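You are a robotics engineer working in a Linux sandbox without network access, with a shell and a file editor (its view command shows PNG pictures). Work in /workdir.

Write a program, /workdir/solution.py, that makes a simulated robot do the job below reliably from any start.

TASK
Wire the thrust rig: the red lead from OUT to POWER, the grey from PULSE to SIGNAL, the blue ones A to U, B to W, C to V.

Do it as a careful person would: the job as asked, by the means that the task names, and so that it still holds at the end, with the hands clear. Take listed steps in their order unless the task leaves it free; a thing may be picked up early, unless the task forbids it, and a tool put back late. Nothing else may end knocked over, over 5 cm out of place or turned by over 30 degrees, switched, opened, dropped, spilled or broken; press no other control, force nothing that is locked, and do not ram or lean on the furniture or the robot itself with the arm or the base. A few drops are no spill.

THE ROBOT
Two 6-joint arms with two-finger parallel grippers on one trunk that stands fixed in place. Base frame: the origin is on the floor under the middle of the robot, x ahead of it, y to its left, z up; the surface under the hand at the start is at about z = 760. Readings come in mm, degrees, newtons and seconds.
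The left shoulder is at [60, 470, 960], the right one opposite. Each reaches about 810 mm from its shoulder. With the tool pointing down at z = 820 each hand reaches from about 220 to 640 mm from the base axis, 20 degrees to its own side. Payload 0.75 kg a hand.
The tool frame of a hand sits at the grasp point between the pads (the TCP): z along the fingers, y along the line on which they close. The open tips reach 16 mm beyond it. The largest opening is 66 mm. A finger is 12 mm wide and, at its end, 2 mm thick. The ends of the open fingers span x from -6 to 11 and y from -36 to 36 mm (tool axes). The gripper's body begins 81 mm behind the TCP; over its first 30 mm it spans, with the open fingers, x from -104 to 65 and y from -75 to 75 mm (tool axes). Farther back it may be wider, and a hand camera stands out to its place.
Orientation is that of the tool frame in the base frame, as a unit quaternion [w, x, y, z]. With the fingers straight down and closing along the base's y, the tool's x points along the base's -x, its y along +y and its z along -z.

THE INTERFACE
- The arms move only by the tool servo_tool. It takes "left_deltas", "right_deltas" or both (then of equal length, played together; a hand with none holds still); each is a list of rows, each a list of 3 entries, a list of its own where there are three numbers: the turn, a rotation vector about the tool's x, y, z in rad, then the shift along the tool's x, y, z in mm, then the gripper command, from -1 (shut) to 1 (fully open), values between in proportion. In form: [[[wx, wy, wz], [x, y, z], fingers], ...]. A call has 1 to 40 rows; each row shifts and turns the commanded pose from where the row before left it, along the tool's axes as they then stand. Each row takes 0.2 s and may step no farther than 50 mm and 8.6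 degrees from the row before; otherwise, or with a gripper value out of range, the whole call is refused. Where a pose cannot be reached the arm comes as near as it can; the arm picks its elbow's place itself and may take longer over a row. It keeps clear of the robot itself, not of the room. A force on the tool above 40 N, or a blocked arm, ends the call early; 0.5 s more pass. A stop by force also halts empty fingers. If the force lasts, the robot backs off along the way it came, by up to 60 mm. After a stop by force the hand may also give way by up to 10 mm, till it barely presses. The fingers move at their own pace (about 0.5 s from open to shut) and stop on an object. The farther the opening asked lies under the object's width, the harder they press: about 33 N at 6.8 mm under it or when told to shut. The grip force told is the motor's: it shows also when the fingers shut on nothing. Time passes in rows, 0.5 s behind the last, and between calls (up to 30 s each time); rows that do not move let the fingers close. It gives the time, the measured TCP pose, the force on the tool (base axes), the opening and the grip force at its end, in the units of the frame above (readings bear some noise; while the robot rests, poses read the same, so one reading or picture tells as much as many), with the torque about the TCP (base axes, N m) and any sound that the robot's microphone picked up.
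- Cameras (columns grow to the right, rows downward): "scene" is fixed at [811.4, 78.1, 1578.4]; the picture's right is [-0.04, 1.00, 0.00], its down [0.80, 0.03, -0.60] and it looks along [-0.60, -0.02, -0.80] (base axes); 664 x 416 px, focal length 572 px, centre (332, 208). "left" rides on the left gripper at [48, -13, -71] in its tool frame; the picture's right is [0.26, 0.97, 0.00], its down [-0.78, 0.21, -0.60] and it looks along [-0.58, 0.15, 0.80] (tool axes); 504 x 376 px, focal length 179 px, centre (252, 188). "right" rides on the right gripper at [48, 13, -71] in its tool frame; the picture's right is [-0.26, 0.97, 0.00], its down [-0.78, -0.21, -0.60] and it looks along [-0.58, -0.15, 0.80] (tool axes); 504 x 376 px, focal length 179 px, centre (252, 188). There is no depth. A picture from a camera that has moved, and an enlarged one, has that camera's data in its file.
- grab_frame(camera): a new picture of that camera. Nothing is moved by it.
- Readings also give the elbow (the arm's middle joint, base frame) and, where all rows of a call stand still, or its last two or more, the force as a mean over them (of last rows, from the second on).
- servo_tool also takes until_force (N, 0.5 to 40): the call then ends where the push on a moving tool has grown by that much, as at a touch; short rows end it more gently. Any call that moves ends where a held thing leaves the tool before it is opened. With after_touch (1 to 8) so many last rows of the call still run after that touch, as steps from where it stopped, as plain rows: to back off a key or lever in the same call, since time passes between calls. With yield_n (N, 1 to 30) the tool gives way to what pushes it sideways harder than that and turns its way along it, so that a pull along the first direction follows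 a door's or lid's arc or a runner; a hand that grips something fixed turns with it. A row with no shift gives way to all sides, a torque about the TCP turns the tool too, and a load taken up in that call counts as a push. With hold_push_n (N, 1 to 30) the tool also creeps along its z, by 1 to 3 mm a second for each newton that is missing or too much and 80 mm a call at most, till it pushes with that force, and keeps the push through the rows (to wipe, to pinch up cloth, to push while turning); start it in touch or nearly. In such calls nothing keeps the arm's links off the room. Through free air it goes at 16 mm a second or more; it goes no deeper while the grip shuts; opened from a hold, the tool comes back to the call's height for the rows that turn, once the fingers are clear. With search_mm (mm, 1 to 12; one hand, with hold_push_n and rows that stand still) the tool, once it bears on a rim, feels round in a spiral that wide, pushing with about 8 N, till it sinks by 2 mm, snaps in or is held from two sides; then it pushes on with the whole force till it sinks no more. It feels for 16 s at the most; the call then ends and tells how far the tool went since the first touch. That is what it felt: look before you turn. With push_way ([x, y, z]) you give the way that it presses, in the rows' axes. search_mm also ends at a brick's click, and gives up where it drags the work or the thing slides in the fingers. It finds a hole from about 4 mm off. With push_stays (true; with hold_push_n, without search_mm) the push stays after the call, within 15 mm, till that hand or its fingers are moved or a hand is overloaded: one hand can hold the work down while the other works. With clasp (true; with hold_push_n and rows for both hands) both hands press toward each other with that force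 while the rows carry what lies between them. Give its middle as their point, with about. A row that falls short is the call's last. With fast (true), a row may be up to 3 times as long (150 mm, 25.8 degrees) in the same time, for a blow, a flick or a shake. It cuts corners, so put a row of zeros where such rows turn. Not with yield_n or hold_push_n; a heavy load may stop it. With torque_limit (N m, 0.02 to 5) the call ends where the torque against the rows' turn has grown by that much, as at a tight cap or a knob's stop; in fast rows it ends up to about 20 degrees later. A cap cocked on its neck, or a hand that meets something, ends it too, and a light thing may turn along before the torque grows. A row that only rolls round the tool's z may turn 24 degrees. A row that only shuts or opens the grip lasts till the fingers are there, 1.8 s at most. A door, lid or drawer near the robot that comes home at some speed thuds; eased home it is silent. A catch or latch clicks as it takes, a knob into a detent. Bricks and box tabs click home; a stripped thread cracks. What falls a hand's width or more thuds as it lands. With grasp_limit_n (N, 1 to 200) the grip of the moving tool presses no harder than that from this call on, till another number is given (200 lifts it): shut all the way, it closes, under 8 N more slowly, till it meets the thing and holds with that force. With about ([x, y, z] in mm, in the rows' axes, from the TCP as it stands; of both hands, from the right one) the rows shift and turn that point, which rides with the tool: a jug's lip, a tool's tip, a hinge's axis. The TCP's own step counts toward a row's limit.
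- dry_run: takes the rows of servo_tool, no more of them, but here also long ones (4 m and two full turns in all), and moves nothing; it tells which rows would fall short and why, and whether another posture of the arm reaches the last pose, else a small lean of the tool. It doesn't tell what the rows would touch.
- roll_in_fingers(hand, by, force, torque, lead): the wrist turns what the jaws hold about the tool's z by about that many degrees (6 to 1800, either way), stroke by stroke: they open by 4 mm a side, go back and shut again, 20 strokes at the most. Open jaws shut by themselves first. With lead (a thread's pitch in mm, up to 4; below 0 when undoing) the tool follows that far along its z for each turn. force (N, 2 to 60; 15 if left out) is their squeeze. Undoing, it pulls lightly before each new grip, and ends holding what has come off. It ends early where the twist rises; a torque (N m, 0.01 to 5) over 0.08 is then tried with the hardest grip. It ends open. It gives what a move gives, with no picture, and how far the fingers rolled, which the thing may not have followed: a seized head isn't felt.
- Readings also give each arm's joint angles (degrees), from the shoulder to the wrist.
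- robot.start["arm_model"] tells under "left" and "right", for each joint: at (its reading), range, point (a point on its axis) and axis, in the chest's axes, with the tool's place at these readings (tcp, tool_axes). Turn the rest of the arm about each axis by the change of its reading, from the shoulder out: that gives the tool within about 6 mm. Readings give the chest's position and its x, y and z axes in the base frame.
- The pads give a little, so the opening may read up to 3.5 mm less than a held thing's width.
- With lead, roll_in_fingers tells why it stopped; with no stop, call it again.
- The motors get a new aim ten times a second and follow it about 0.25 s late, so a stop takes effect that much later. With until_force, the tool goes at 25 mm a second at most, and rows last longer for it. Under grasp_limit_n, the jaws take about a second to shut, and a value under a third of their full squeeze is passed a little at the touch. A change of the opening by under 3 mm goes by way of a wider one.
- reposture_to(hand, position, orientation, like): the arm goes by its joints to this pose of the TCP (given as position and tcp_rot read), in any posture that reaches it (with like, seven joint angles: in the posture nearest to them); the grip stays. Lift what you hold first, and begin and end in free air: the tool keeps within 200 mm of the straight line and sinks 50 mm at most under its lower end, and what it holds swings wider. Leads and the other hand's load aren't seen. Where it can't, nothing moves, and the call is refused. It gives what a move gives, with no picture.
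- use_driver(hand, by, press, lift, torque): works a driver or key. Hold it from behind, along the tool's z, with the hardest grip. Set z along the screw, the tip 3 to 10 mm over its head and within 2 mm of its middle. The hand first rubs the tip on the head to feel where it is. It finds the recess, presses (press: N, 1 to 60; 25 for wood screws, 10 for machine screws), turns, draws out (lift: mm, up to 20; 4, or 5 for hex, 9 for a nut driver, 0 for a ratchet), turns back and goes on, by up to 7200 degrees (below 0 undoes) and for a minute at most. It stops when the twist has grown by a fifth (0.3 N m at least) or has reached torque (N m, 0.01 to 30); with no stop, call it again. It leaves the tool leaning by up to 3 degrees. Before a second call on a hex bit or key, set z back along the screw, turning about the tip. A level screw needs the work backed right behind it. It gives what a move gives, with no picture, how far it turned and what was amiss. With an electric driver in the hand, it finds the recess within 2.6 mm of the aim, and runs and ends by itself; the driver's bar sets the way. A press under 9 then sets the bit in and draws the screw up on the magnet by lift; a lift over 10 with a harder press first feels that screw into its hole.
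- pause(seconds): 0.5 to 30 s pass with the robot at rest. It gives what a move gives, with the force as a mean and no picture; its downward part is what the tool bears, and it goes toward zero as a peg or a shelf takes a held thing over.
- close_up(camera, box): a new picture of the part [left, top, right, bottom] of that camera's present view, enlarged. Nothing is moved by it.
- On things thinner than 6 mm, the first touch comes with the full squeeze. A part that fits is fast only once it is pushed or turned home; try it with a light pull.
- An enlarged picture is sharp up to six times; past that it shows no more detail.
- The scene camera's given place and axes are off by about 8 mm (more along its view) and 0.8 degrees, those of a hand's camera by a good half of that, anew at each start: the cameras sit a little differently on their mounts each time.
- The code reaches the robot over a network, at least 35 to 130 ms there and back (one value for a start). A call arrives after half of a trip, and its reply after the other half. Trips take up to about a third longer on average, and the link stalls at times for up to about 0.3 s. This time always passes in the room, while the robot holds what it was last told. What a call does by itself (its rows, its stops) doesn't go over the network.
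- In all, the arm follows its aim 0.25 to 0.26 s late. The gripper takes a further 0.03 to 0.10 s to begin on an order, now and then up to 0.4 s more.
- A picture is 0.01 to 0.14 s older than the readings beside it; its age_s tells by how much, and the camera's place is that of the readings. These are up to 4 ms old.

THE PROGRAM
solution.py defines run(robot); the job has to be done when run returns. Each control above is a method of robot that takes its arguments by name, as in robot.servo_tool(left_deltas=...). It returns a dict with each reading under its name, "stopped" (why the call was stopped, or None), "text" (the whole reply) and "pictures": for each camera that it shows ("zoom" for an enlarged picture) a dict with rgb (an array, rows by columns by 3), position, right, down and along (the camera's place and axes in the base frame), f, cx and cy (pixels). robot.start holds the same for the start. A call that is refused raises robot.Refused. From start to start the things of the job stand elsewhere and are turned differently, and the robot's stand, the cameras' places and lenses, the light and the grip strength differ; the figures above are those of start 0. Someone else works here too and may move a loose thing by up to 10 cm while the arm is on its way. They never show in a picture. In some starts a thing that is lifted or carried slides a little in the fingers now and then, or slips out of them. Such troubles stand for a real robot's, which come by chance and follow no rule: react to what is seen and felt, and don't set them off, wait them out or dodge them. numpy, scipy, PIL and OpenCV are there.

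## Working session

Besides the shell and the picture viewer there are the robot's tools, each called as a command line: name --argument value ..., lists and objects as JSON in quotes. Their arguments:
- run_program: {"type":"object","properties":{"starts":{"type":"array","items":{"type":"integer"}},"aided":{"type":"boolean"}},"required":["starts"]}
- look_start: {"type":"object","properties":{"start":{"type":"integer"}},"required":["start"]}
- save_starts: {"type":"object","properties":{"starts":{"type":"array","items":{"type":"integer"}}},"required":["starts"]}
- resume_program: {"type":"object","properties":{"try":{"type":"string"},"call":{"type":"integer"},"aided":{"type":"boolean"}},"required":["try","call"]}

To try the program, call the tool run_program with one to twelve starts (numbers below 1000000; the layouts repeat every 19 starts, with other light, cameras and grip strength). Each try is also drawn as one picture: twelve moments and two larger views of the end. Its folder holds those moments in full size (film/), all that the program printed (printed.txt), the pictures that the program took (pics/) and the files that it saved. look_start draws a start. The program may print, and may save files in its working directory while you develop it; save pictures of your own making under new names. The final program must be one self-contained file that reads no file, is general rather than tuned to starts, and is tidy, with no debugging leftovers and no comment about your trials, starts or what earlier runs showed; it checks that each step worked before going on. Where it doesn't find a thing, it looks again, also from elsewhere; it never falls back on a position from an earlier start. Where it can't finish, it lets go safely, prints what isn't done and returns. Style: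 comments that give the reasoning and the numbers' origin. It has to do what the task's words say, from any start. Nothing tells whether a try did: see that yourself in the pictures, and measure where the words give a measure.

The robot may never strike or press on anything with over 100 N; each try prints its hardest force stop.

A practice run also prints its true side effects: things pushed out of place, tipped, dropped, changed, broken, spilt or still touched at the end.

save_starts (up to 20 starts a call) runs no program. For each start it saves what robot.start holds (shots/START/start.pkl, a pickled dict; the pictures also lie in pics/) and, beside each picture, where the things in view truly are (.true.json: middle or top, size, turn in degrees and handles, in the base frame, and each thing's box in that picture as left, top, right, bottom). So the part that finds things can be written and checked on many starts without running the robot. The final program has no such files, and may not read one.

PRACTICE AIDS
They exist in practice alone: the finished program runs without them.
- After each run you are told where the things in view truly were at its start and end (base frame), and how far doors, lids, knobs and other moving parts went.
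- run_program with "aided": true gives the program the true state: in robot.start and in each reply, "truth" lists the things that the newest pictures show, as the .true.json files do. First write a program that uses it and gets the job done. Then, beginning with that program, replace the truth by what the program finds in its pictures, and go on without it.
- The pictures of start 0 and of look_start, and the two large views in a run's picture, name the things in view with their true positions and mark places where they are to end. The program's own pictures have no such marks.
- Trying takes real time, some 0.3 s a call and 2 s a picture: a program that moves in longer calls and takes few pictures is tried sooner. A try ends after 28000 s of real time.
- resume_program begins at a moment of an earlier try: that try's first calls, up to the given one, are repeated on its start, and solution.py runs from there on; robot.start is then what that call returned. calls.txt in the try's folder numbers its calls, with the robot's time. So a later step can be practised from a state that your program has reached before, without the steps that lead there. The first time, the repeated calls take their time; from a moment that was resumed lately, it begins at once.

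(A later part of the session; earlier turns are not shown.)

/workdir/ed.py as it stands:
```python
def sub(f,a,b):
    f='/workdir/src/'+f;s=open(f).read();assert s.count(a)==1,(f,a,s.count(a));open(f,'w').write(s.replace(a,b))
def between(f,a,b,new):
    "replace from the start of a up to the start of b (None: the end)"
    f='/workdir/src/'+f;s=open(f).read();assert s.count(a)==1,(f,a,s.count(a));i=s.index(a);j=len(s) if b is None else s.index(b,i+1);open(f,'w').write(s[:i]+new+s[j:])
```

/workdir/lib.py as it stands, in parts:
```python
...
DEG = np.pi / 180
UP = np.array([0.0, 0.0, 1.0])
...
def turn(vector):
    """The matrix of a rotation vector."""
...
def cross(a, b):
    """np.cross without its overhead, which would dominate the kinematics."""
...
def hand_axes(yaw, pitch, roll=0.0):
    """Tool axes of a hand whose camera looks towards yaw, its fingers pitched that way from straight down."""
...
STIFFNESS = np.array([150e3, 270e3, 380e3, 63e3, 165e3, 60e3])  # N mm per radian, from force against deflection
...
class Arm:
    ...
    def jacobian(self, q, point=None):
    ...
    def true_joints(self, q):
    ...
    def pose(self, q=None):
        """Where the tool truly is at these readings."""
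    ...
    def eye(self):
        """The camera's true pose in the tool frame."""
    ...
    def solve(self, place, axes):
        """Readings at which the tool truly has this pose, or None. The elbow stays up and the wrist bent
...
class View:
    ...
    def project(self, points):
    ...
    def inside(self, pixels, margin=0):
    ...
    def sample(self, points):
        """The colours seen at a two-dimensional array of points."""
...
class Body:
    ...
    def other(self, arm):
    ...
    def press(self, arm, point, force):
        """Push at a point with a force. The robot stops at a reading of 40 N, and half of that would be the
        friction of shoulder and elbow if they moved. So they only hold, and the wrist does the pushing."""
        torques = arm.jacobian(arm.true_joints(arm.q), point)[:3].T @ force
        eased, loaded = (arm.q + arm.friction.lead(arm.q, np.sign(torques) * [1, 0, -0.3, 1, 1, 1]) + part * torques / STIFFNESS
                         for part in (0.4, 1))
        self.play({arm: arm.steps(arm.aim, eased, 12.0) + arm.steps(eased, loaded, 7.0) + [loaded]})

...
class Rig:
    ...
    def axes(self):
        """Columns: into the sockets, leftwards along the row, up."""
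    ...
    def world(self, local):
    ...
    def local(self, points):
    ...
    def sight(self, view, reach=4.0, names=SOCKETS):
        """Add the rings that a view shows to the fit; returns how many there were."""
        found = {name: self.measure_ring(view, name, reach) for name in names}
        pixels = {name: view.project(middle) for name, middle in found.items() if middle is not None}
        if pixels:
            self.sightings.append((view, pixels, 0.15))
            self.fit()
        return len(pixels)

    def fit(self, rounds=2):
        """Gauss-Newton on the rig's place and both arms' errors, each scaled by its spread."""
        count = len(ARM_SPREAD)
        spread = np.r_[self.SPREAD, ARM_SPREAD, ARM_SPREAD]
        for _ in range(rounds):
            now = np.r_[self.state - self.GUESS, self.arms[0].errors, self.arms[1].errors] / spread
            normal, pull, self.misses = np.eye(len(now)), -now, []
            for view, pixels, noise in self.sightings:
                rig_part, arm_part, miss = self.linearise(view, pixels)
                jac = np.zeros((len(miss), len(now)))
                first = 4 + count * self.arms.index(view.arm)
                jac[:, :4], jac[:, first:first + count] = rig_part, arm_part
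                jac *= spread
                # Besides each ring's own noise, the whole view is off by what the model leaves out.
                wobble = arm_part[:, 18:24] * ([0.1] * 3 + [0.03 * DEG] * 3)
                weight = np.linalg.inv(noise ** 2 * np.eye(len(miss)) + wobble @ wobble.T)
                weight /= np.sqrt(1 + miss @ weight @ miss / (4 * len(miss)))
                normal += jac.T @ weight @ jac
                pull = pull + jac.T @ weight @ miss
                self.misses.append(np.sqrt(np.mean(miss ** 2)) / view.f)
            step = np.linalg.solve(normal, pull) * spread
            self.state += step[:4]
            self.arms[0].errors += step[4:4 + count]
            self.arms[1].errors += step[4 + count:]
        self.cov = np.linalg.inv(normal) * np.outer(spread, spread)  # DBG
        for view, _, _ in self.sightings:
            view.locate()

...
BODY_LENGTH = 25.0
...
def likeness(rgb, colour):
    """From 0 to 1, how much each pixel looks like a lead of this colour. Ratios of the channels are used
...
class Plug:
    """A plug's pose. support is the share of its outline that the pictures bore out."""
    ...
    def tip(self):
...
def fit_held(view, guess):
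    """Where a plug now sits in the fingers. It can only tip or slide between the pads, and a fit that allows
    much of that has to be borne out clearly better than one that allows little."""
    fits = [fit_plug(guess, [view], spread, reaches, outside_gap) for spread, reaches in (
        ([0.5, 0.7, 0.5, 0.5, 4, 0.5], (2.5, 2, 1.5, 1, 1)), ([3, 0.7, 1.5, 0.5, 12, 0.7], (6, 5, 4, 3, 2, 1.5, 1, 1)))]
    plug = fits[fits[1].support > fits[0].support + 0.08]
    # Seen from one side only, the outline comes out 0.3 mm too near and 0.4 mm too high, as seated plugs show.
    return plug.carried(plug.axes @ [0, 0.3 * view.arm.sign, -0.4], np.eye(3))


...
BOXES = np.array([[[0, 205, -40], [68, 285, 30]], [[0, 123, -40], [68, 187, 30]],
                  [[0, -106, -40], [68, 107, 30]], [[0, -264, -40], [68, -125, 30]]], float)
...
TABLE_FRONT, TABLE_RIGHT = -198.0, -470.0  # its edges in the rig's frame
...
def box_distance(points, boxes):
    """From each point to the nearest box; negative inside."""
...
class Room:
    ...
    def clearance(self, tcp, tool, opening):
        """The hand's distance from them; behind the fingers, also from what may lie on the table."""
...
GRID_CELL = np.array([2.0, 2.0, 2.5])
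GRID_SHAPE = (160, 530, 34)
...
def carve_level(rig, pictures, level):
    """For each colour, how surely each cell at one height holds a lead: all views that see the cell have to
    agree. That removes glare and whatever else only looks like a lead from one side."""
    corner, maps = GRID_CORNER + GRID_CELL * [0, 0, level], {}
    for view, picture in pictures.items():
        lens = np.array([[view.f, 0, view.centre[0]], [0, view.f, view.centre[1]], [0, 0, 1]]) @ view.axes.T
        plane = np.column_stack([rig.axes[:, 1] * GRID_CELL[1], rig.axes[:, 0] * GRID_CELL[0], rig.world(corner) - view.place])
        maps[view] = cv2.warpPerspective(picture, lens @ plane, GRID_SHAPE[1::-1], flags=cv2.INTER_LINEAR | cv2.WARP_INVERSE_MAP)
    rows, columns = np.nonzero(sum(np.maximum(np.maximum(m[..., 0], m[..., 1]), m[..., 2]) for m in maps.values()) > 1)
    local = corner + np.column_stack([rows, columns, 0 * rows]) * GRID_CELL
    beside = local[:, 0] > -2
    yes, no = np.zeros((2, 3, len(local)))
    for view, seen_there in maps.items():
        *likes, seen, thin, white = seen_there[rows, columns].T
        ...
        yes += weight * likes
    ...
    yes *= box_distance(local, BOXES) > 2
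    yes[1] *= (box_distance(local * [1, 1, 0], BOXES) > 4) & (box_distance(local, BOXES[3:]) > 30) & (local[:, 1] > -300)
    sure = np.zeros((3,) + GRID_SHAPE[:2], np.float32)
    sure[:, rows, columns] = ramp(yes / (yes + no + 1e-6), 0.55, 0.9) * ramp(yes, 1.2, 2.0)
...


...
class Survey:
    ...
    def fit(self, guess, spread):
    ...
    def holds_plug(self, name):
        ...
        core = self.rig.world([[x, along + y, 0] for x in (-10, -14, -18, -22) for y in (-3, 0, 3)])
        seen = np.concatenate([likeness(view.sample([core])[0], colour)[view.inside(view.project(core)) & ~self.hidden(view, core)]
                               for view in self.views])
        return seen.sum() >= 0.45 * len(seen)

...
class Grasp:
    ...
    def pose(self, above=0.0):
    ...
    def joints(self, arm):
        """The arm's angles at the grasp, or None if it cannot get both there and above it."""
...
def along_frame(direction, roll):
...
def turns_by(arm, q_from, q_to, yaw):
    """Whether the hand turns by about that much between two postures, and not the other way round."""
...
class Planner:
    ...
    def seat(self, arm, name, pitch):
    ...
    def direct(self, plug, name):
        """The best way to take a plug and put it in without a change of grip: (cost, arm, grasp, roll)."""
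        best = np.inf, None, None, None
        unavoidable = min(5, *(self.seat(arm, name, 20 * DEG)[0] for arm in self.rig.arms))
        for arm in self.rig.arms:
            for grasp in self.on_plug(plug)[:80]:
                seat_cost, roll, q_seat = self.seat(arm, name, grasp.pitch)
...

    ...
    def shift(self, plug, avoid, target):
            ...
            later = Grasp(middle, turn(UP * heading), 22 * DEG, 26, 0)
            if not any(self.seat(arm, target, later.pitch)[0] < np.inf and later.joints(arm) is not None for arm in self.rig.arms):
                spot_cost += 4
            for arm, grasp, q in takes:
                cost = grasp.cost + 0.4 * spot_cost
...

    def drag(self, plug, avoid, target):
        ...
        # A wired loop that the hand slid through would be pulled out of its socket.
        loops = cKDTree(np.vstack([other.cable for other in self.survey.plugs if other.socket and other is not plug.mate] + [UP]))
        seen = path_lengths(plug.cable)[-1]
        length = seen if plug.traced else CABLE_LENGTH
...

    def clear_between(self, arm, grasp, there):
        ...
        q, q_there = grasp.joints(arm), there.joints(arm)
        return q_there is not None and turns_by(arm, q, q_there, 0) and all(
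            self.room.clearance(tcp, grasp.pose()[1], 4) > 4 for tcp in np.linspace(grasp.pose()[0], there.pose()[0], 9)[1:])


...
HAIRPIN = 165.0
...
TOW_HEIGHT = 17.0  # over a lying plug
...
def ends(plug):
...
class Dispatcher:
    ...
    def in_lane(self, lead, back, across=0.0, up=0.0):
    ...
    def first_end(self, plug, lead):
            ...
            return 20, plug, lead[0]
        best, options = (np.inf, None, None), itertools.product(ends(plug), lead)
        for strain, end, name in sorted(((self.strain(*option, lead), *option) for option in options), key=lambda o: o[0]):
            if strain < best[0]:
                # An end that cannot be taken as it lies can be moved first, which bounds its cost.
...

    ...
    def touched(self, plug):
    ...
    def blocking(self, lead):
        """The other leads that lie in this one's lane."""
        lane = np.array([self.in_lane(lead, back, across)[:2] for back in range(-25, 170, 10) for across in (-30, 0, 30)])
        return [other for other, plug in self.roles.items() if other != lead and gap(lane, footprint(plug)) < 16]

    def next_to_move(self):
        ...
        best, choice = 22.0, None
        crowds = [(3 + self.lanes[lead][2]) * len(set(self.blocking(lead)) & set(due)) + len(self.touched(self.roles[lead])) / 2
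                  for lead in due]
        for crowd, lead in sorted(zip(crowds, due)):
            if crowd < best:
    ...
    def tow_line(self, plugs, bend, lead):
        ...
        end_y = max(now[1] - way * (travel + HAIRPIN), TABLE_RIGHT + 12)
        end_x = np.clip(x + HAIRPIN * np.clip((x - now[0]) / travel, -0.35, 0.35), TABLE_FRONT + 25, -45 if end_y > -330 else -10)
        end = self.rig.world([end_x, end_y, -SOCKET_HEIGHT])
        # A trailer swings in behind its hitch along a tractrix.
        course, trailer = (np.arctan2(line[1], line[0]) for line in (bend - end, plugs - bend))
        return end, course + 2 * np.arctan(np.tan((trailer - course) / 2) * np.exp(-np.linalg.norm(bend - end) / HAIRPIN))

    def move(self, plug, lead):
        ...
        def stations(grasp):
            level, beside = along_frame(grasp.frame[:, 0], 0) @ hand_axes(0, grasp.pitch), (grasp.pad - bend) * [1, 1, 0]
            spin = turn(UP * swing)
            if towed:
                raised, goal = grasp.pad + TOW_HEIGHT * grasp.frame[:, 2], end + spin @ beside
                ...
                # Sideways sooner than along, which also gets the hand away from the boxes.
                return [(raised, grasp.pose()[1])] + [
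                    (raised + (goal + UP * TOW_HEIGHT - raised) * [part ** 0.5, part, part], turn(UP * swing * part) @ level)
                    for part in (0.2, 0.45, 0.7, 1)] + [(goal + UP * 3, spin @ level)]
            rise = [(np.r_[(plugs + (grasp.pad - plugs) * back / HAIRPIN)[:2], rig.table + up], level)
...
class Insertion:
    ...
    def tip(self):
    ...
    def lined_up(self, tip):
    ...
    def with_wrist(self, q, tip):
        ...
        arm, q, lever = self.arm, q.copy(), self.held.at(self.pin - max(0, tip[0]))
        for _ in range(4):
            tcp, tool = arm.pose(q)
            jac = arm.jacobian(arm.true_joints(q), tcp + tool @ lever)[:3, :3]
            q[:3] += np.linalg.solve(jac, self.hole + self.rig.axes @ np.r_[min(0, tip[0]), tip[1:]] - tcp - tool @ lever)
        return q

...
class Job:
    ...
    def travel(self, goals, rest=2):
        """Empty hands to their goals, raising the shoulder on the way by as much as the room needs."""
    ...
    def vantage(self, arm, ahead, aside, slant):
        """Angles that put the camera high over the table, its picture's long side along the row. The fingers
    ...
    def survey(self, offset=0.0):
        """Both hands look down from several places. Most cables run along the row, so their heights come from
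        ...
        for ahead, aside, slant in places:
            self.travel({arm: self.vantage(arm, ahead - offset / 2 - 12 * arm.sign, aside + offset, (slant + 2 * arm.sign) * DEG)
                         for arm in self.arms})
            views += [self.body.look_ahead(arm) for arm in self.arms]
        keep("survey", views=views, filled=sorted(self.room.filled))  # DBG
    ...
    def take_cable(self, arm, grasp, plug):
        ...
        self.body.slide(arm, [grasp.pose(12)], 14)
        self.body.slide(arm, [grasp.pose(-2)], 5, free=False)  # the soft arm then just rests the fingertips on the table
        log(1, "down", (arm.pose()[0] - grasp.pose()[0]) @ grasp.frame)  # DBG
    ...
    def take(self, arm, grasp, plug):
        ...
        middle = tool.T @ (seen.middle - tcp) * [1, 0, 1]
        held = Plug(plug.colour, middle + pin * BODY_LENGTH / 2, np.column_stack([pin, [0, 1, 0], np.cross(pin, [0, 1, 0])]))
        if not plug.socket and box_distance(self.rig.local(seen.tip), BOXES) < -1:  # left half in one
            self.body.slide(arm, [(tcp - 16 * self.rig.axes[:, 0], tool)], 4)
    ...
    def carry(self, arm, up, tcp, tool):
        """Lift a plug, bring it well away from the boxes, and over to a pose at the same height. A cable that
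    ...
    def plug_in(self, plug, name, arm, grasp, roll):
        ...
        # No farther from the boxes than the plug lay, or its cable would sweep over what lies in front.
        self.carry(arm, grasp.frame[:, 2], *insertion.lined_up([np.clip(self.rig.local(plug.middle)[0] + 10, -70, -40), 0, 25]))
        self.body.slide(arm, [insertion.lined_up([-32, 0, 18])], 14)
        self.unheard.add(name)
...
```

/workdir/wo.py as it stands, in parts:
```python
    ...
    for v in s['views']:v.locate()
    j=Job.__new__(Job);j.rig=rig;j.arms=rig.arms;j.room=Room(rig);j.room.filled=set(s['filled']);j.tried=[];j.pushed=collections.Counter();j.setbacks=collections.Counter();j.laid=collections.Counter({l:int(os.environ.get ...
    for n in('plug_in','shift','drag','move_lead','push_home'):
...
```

```bash
cd /workdir && python3 build.py dbg && cp lib.py /tmp/lib_before.py && for a in "025_start90 82 227 301 372 550 641 841" "025_start88 429 465 674"; do L=0 python3 wo.py $a; done > /tmp/wo_before.txt 2>&1
cat > /tmp/e6.py <<'EOF'
from ed import *
sub('20_arm.py','''        eased, loaded = (arm.q + arm.friction.lead(arm.q, np.sign(torques) * [1, 0, -0.3, 1, 1, 1]) + part * torques / STIFFNESS
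                         for part in (0.4, 1))
''','''        slack = arm.friction.lead(arm.q, np.sign(torques) * [1, 0, -0.3, 1, 1, 1])
        eased, loaded = (arm.q + slack + part * torques / STIFFNESS for part in (0.4, 1))
''')
f='30_rig.py'
sub(f,'''"""Add the rings that a view shows to the fit; returns how many there were."""''','''"""Add the rings that a view shows to the fit."""''')
sub(f,'''            self.fit()
        return len(pixels)
''','''            self.fit()
''')
sub(f,'''            normal, pull, self.misses = np.eye(len(now)), -now, []
''','''            normal, pull = np.eye(len(now)), -now
            self.misses = []  # DBG
''')
sub(f,'''/ view.f)
            step''','''/ view.f)  # DBG
            step''')
sub('40_plug.py','too high, as seated plugs show.','too high (against a plug in its socket).')
f='60_survey.py'
sub(f,'''        plane = np.column_stack([rig.axes[:, 1] * GRID_CELL[1], rig.axes[:, 0] * GRID_CELL[0], rig.world(corner) - view.place])
        maps[view] = cv2.warpPerspective(picture, lens @ plane, GRID_SHAPE[1::-1], flags=cv2.INTER_LINEAR | cv2.WARP_INVERSE_MAP)
''','''        plane = np.column_stack([(rig.axes * GRID_CELL)[:, 1::-1], rig.world(corner) - view.place])
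        maps[view] = cv2.warpPerspective(picture, lens @ plane, GRID_SHAPE[1::-1],
                                         flags=cv2.INTER_LINEAR | cv2.WARP_INVERSE_MAP)
''')
sub(f,'''    yes[1] *= (box_distance(local * [1, 1, 0], BOXES) > 4) & (box_distance(local, BOXES[3:]) > 30) & (local[:, 1] > -300)
''','''    yes[1] *= box_distance(local * [1, 1, 0], BOXES) > 4
    yes[1] *= (box_distance(local, BOXES[3:]) > 30) & (local[:, 1] > -300)
''')
sub(f,'''        seen = np.concatenate([likeness(view.sample([core])[0], colour)[view.inside(view.project(core)) & ~self.hidden(view, core)]
                               for view in self.views])
''','''        shown = {view: view.inside(view.project(core)) & ~self.hidden(view, core) for view in self.views}
        seen = np.concatenate([likeness(view.sample([core])[0], colour)[shown[view]] for view in self.views])
''')
f='70_plan.py'
sub(f,'''            if not any(self.seat(arm, target, later.pitch)[0] < np.inf and later.joints(arm) is not None for arm in self.rig.arms):
''','''            if not any(self.seat(arm, target, later.pitch)[0] < np.inf and later.joints(arm) is not None
                       for arm in self.rig.arms):
''')
sub(f,'''        loops = cKDTree(np.vstack([other.cable for other in self.survey.plugs if other.socket and other is not plug.mate] + [UP]))
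''','''        wired = [other.cable for other in self.survey.plugs if other.socket and other is not plug.mate]
        loops = cKDTree(np.vstack(wired + [UP]))
''')
sub(f,'''        return q_there is not None and turns_by(arm, q, q_there, 0) and all(
            self.room.clearance(tcp, grasp.pose()[1], 4) > 4 for tcp in np.linspace(grasp.pose()[0], there.pose()[0], 9)[1:])
''','''        start, tool = grasp.pose()
        return q_there is not None and turns_by(arm, q, q_there, 0) and all(
            self.room.clearance(tcp, tool, 4) > 4 for tcp in np.linspace(start, there.pose()[0], 9)[1:])
''')
f='75_order.py'
sub(f,'''        best, options = (np.inf, None, None), itertools.product(ends(plug), lead)
        for strain, end, name in sorted(((self.strain(*option, lead), *option) for option in options), key=lambda o: o[0]):
''','''        best = np.inf, None, None
        options = [(self.strain(end, name, lead), end, name) for end in ends(plug) for name in lead]
        for strain, end, name in sorted(options, key=lambda option: option[0]):
''')
sub(f,'''        lane = np.array([self.in_lane(lead, back, across)[:2] for back in range(-25, 170, 10) for across in (-30, 0, 30)])
''','''        lane = [self.in_lane(lead, back, across)[:2] for back in range(-25, 170, 10) for across in (-30, 0, 30)]
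''')
sub(f,'''        crowds = [(3 + self.lanes[lead][2]) * len(set(self.blocking(lead)) & set(due)) + len(self.touched(self.roles[lead])) / 2
                  for lead in due]
''','''        crowds = [(3 + self.lanes[lead][2]) * len(set(self.blocking(lead)) & set(due))
                  + len(self.touched(self.roles[lead])) / 2 for lead in due]
''')
sub(f,'''        end_x = np.clip(x + HAIRPIN * np.clip((x - now[0]) / travel, -0.35, 0.35), TABLE_FRONT + 25, -45 if end_y > -330 else -10)
''','''        end_x = np.clip(x + HAIRPIN * np.clip((x - now[0]) / travel, -0.35, 0.35),
                        TABLE_FRONT + 25, -45 if end_y > -330 else -10)
''')
sub(f,'''        return end, course + 2 * np.arctan(np.tan((trailer - course) / 2) * np.exp(-np.linalg.norm(bend - end) / HAIRPIN))
''','''        left_over = np.exp(-np.linalg.norm(bend - end) / HAIRPIN)
        return end, course + 2 * np.arctan(np.tan((trailer - course) / 2) * left_over)
''')
sub(f,'''            level, beside = along_frame(grasp.frame[:, 0], 0) @ hand_axes(0, grasp.pitch), (grasp.pad - bend) * [1, 1, 0]
            spin = turn(UP * swing)
''','''            level = along_frame(grasp.frame[:, 0], 0) @ hand_axes(0, grasp.pitch)
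            spin, beside = turn(UP * swing), (grasp.pad - bend) * [1, 1, 0]
''')
sub(f,'''                return [(raised, grasp.pose()[1])] + [
                    (raised + (goal + UP * TOW_HEIGHT - raised) * [part ** 0.5, part, part], turn(UP * swing * part) @ level)
''','''                line = goal + UP * TOW_HEIGHT - raised
                return [(raised, grasp.pose()[1])] + [
                    (raised + line * [part ** 0.5, part, part], turn(UP * swing * part) @ level)
''')
sub('78_insert.py','''        for _ in range(4):
            tcp, tool = arm.pose(q)
            jac = arm.jacobian(arm.true_joints(q), tcp + tool @ lever)[:3, :3]
            q[:3] += np.linalg.solve(jac, self.hole + self.rig.axes @ np.r_[min(0, tip[0]), tip[1:]] - tcp - tool @ lever)
''','''        goal = self.hole + self.rig.axes @ np.r_[min(0, tip[0]), tip[1:]]
        for _ in range(4):
            tcp, tool = arm.pose(q)
            jac = arm.jacobian(arm.true_joints(q), tcp + tool @ lever)[:3, :3]
            q[:3] += np.linalg.solve(jac, goal - tcp - tool @ lever)
''')
f='80_job.py'
sub(f,'''            self.travel({arm: self.vantage(arm, ahead - offset / 2 - 12 * arm.sign, aside + offset, (slant + 2 * arm.sign) * DEG)
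                         for arm in self.arms})
''','''            self.travel({arm: self.vantage(arm, ahead - offset / 2 - 12 * arm.sign, aside + offset,
                                           (slant + 2 * arm.sign) * DEG) for arm in self.arms})
''')
sub(f,'''  # the soft arm then just rests the fingertips on the table''','''  # so that the fingertips rest on the table''')
sub(f,'''        held = Plug(plug.colour, middle + pin * BODY_LENGTH / 2, np.column_stack([pin, [0, 1, 0], np.cross(pin, [0, 1, 0])]))
''','''        axes = np.column_stack([pin, [0, 1, 0], np.cross(pin, [0, 1, 0])])
        held = Plug(plug.colour, middle + pin * BODY_LENGTH / 2, axes)
''')
sub(f,'''        self.carry(arm, grasp.frame[:, 2], *insertion.lined_up([np.clip(self.rig.local(plug.middle)[0] + 10, -70, -40), 0, 25]))
''','''        before = np.clip(self.rig.local(plug.middle)[0] + 10, -70, -40)
        self.carry(arm, grasp.frame[:, 2], *insertion.lined_up([before, 0, 25]))
''')
EOF
python3 /tmp/e6.py && python3 build.py dbg && for a in "025_start90 82 227 301 372 550 641 841" "025_start88 429 465 674"; do L=0 python3 wo.py $a; done > /tmp/wo_after.txt 2>&1; diff /tmp/wo_before.txt /tmp/wo_after.txt && cut -c1-150 /tmp/wo_after.txt | head -8; python3 build.py final && python3 chk.py
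```

```text
5c5
<   File "/workdir/lib.py", line 2211, in recount
---
>   File "/workdir/lib.py", line 2223, in recount
13c13
<   File "/workdir/lib.py", line 2211, in recount
---
>   File "/workdir/lib.py", line 2223, in recount
unused []
lines 2203 longest 120
```

```bash
cd /workdir && sed -i 's/j.tried=\[\];/j.tried=[];j.unheard=set();/' wo.py && cp /tmp/lib_before.py lib.py && for a in "025_start90 82 227 301 372 550 641 841" "025_start88 429 465 674"; do L=0 python3 wo.py $a; done > /tmp/wo_before.txt 2>&1; python3 build.py dbg && for a in "025_start90 82 227 301 372 550 641 841" "025_start88 429 465 674"; do L=0 python3 wo.py $a; done > /tmp/wo_after.txt 2>&1; diff /tmp/wo_before.txt /tmp/wo_after.txt && grep start /tmp/wo_after.txt | cut -c1-150; python3 build.py final && python3 chk.py; tail -20 solution.py; head -12 solution.py
```

```text
025_start90 82 move_lead [-161.  261.] 117 left (array([-67., 123.]), -155, 0.0) 
025_start90 227 shift [ 16. 328.] 112 left (array([ 15., 331.]), -68, 10.8) (array([-70., 223.]), -90, 10.8)
025_start90 301 move_lead [-92. 172.] 119 right (array([-121.,   35.]), 155, 3.5) 
025_start90 372 move_lead [-63. 212.] 128 right (array([-98.,  88.]), 54, 5.8) 
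025_start90 550 shift [-94. 252.] 59 left (array([-92., 255.]), -121, 3.9) (array([-88., 203.]), -120, 3.9)
025_start90 641 plug_in [-143.  -71.] 83 A right (array([-143.,  -72.]), 83, 0.0) 
025_start90 841 move_lead [ -16. -298.] 91 right (array([ -61., -457.]), -34, 0.0) 
025_start88 429 move_lead [ -93. -126.] 90 right (array([-121., -282.]), 124, 2.1) 
025_start88 465 plug_in [-141.  -47.] 97 U right (array([-141.,  -47.]), 97, 1.9) 
025_start88 674 move_lead [ -38. -302.] 92 right (array([ -70., -462.]), -5, 0.0) 
unused []
lines 2203 longest 120
                troubles = 0
            except (Trouble, ValueError, IndexError) as trouble:  # the latter two: a fit that found no data
                troubles, self.last_trouble = troubles + 1, trouble
                self.free_hands()


def run(robot):
    job = Job(robot)
    try:
        job.wire()
    except Trouble as trouble:
        job.last_trouble = trouble
    with contextlib.suppress(Trouble):
        job.travel({arm: job.parked(arm) for arm in job.arms})
    if job.unwired():
        print("Not wired: %s. Last trouble: %s." % (", ".join(map(" to ".join, job.unwired())), job.last_trouble))
    for plug in job.proud:
        print("The plug in %s is not fully home." % plug.socket)
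    if not job.unwired() and not job.proud:
        print("All five leads are wired.")
"""Wire the thrust rig with two soft, poorly calibrated arms.

Units are mm, N and radians unless a name or comment says degrees.
"""
import collections
import contextlib
import functools
import itertools

import cv2
import numpy as np
from scipy import ndimage, sparse
```

```bash
cd /workdir && cat > /tmp/e7.py <<'EOF'
from ed import *
sub('10_head.py','''Units are mm''','''The hand cameras first find the row of sockets, whose rings then serve to calibrate both arms. From there
on the program surveys the table, does one thing and surveys it again: it presses in a plug that stands
out, moves a loose lead to where it will not tangle, or puts the next plug in, lead by lead in the task's
order. A plug counts as in once it has been heard to snap and for as long as the surveys show it home.

Units are mm''')
EOF
python3 /tmp/e7.py; python3 build.py final && python3 chk.py && cp -r src bak/src_028 && cp solution.py bak/solution_028.py; md5sum solution.py
```

```text
unused []
lines 2208 longest 120
1d2c0c3ffa19ac3895c3fc722e467d7f  solution.py
```

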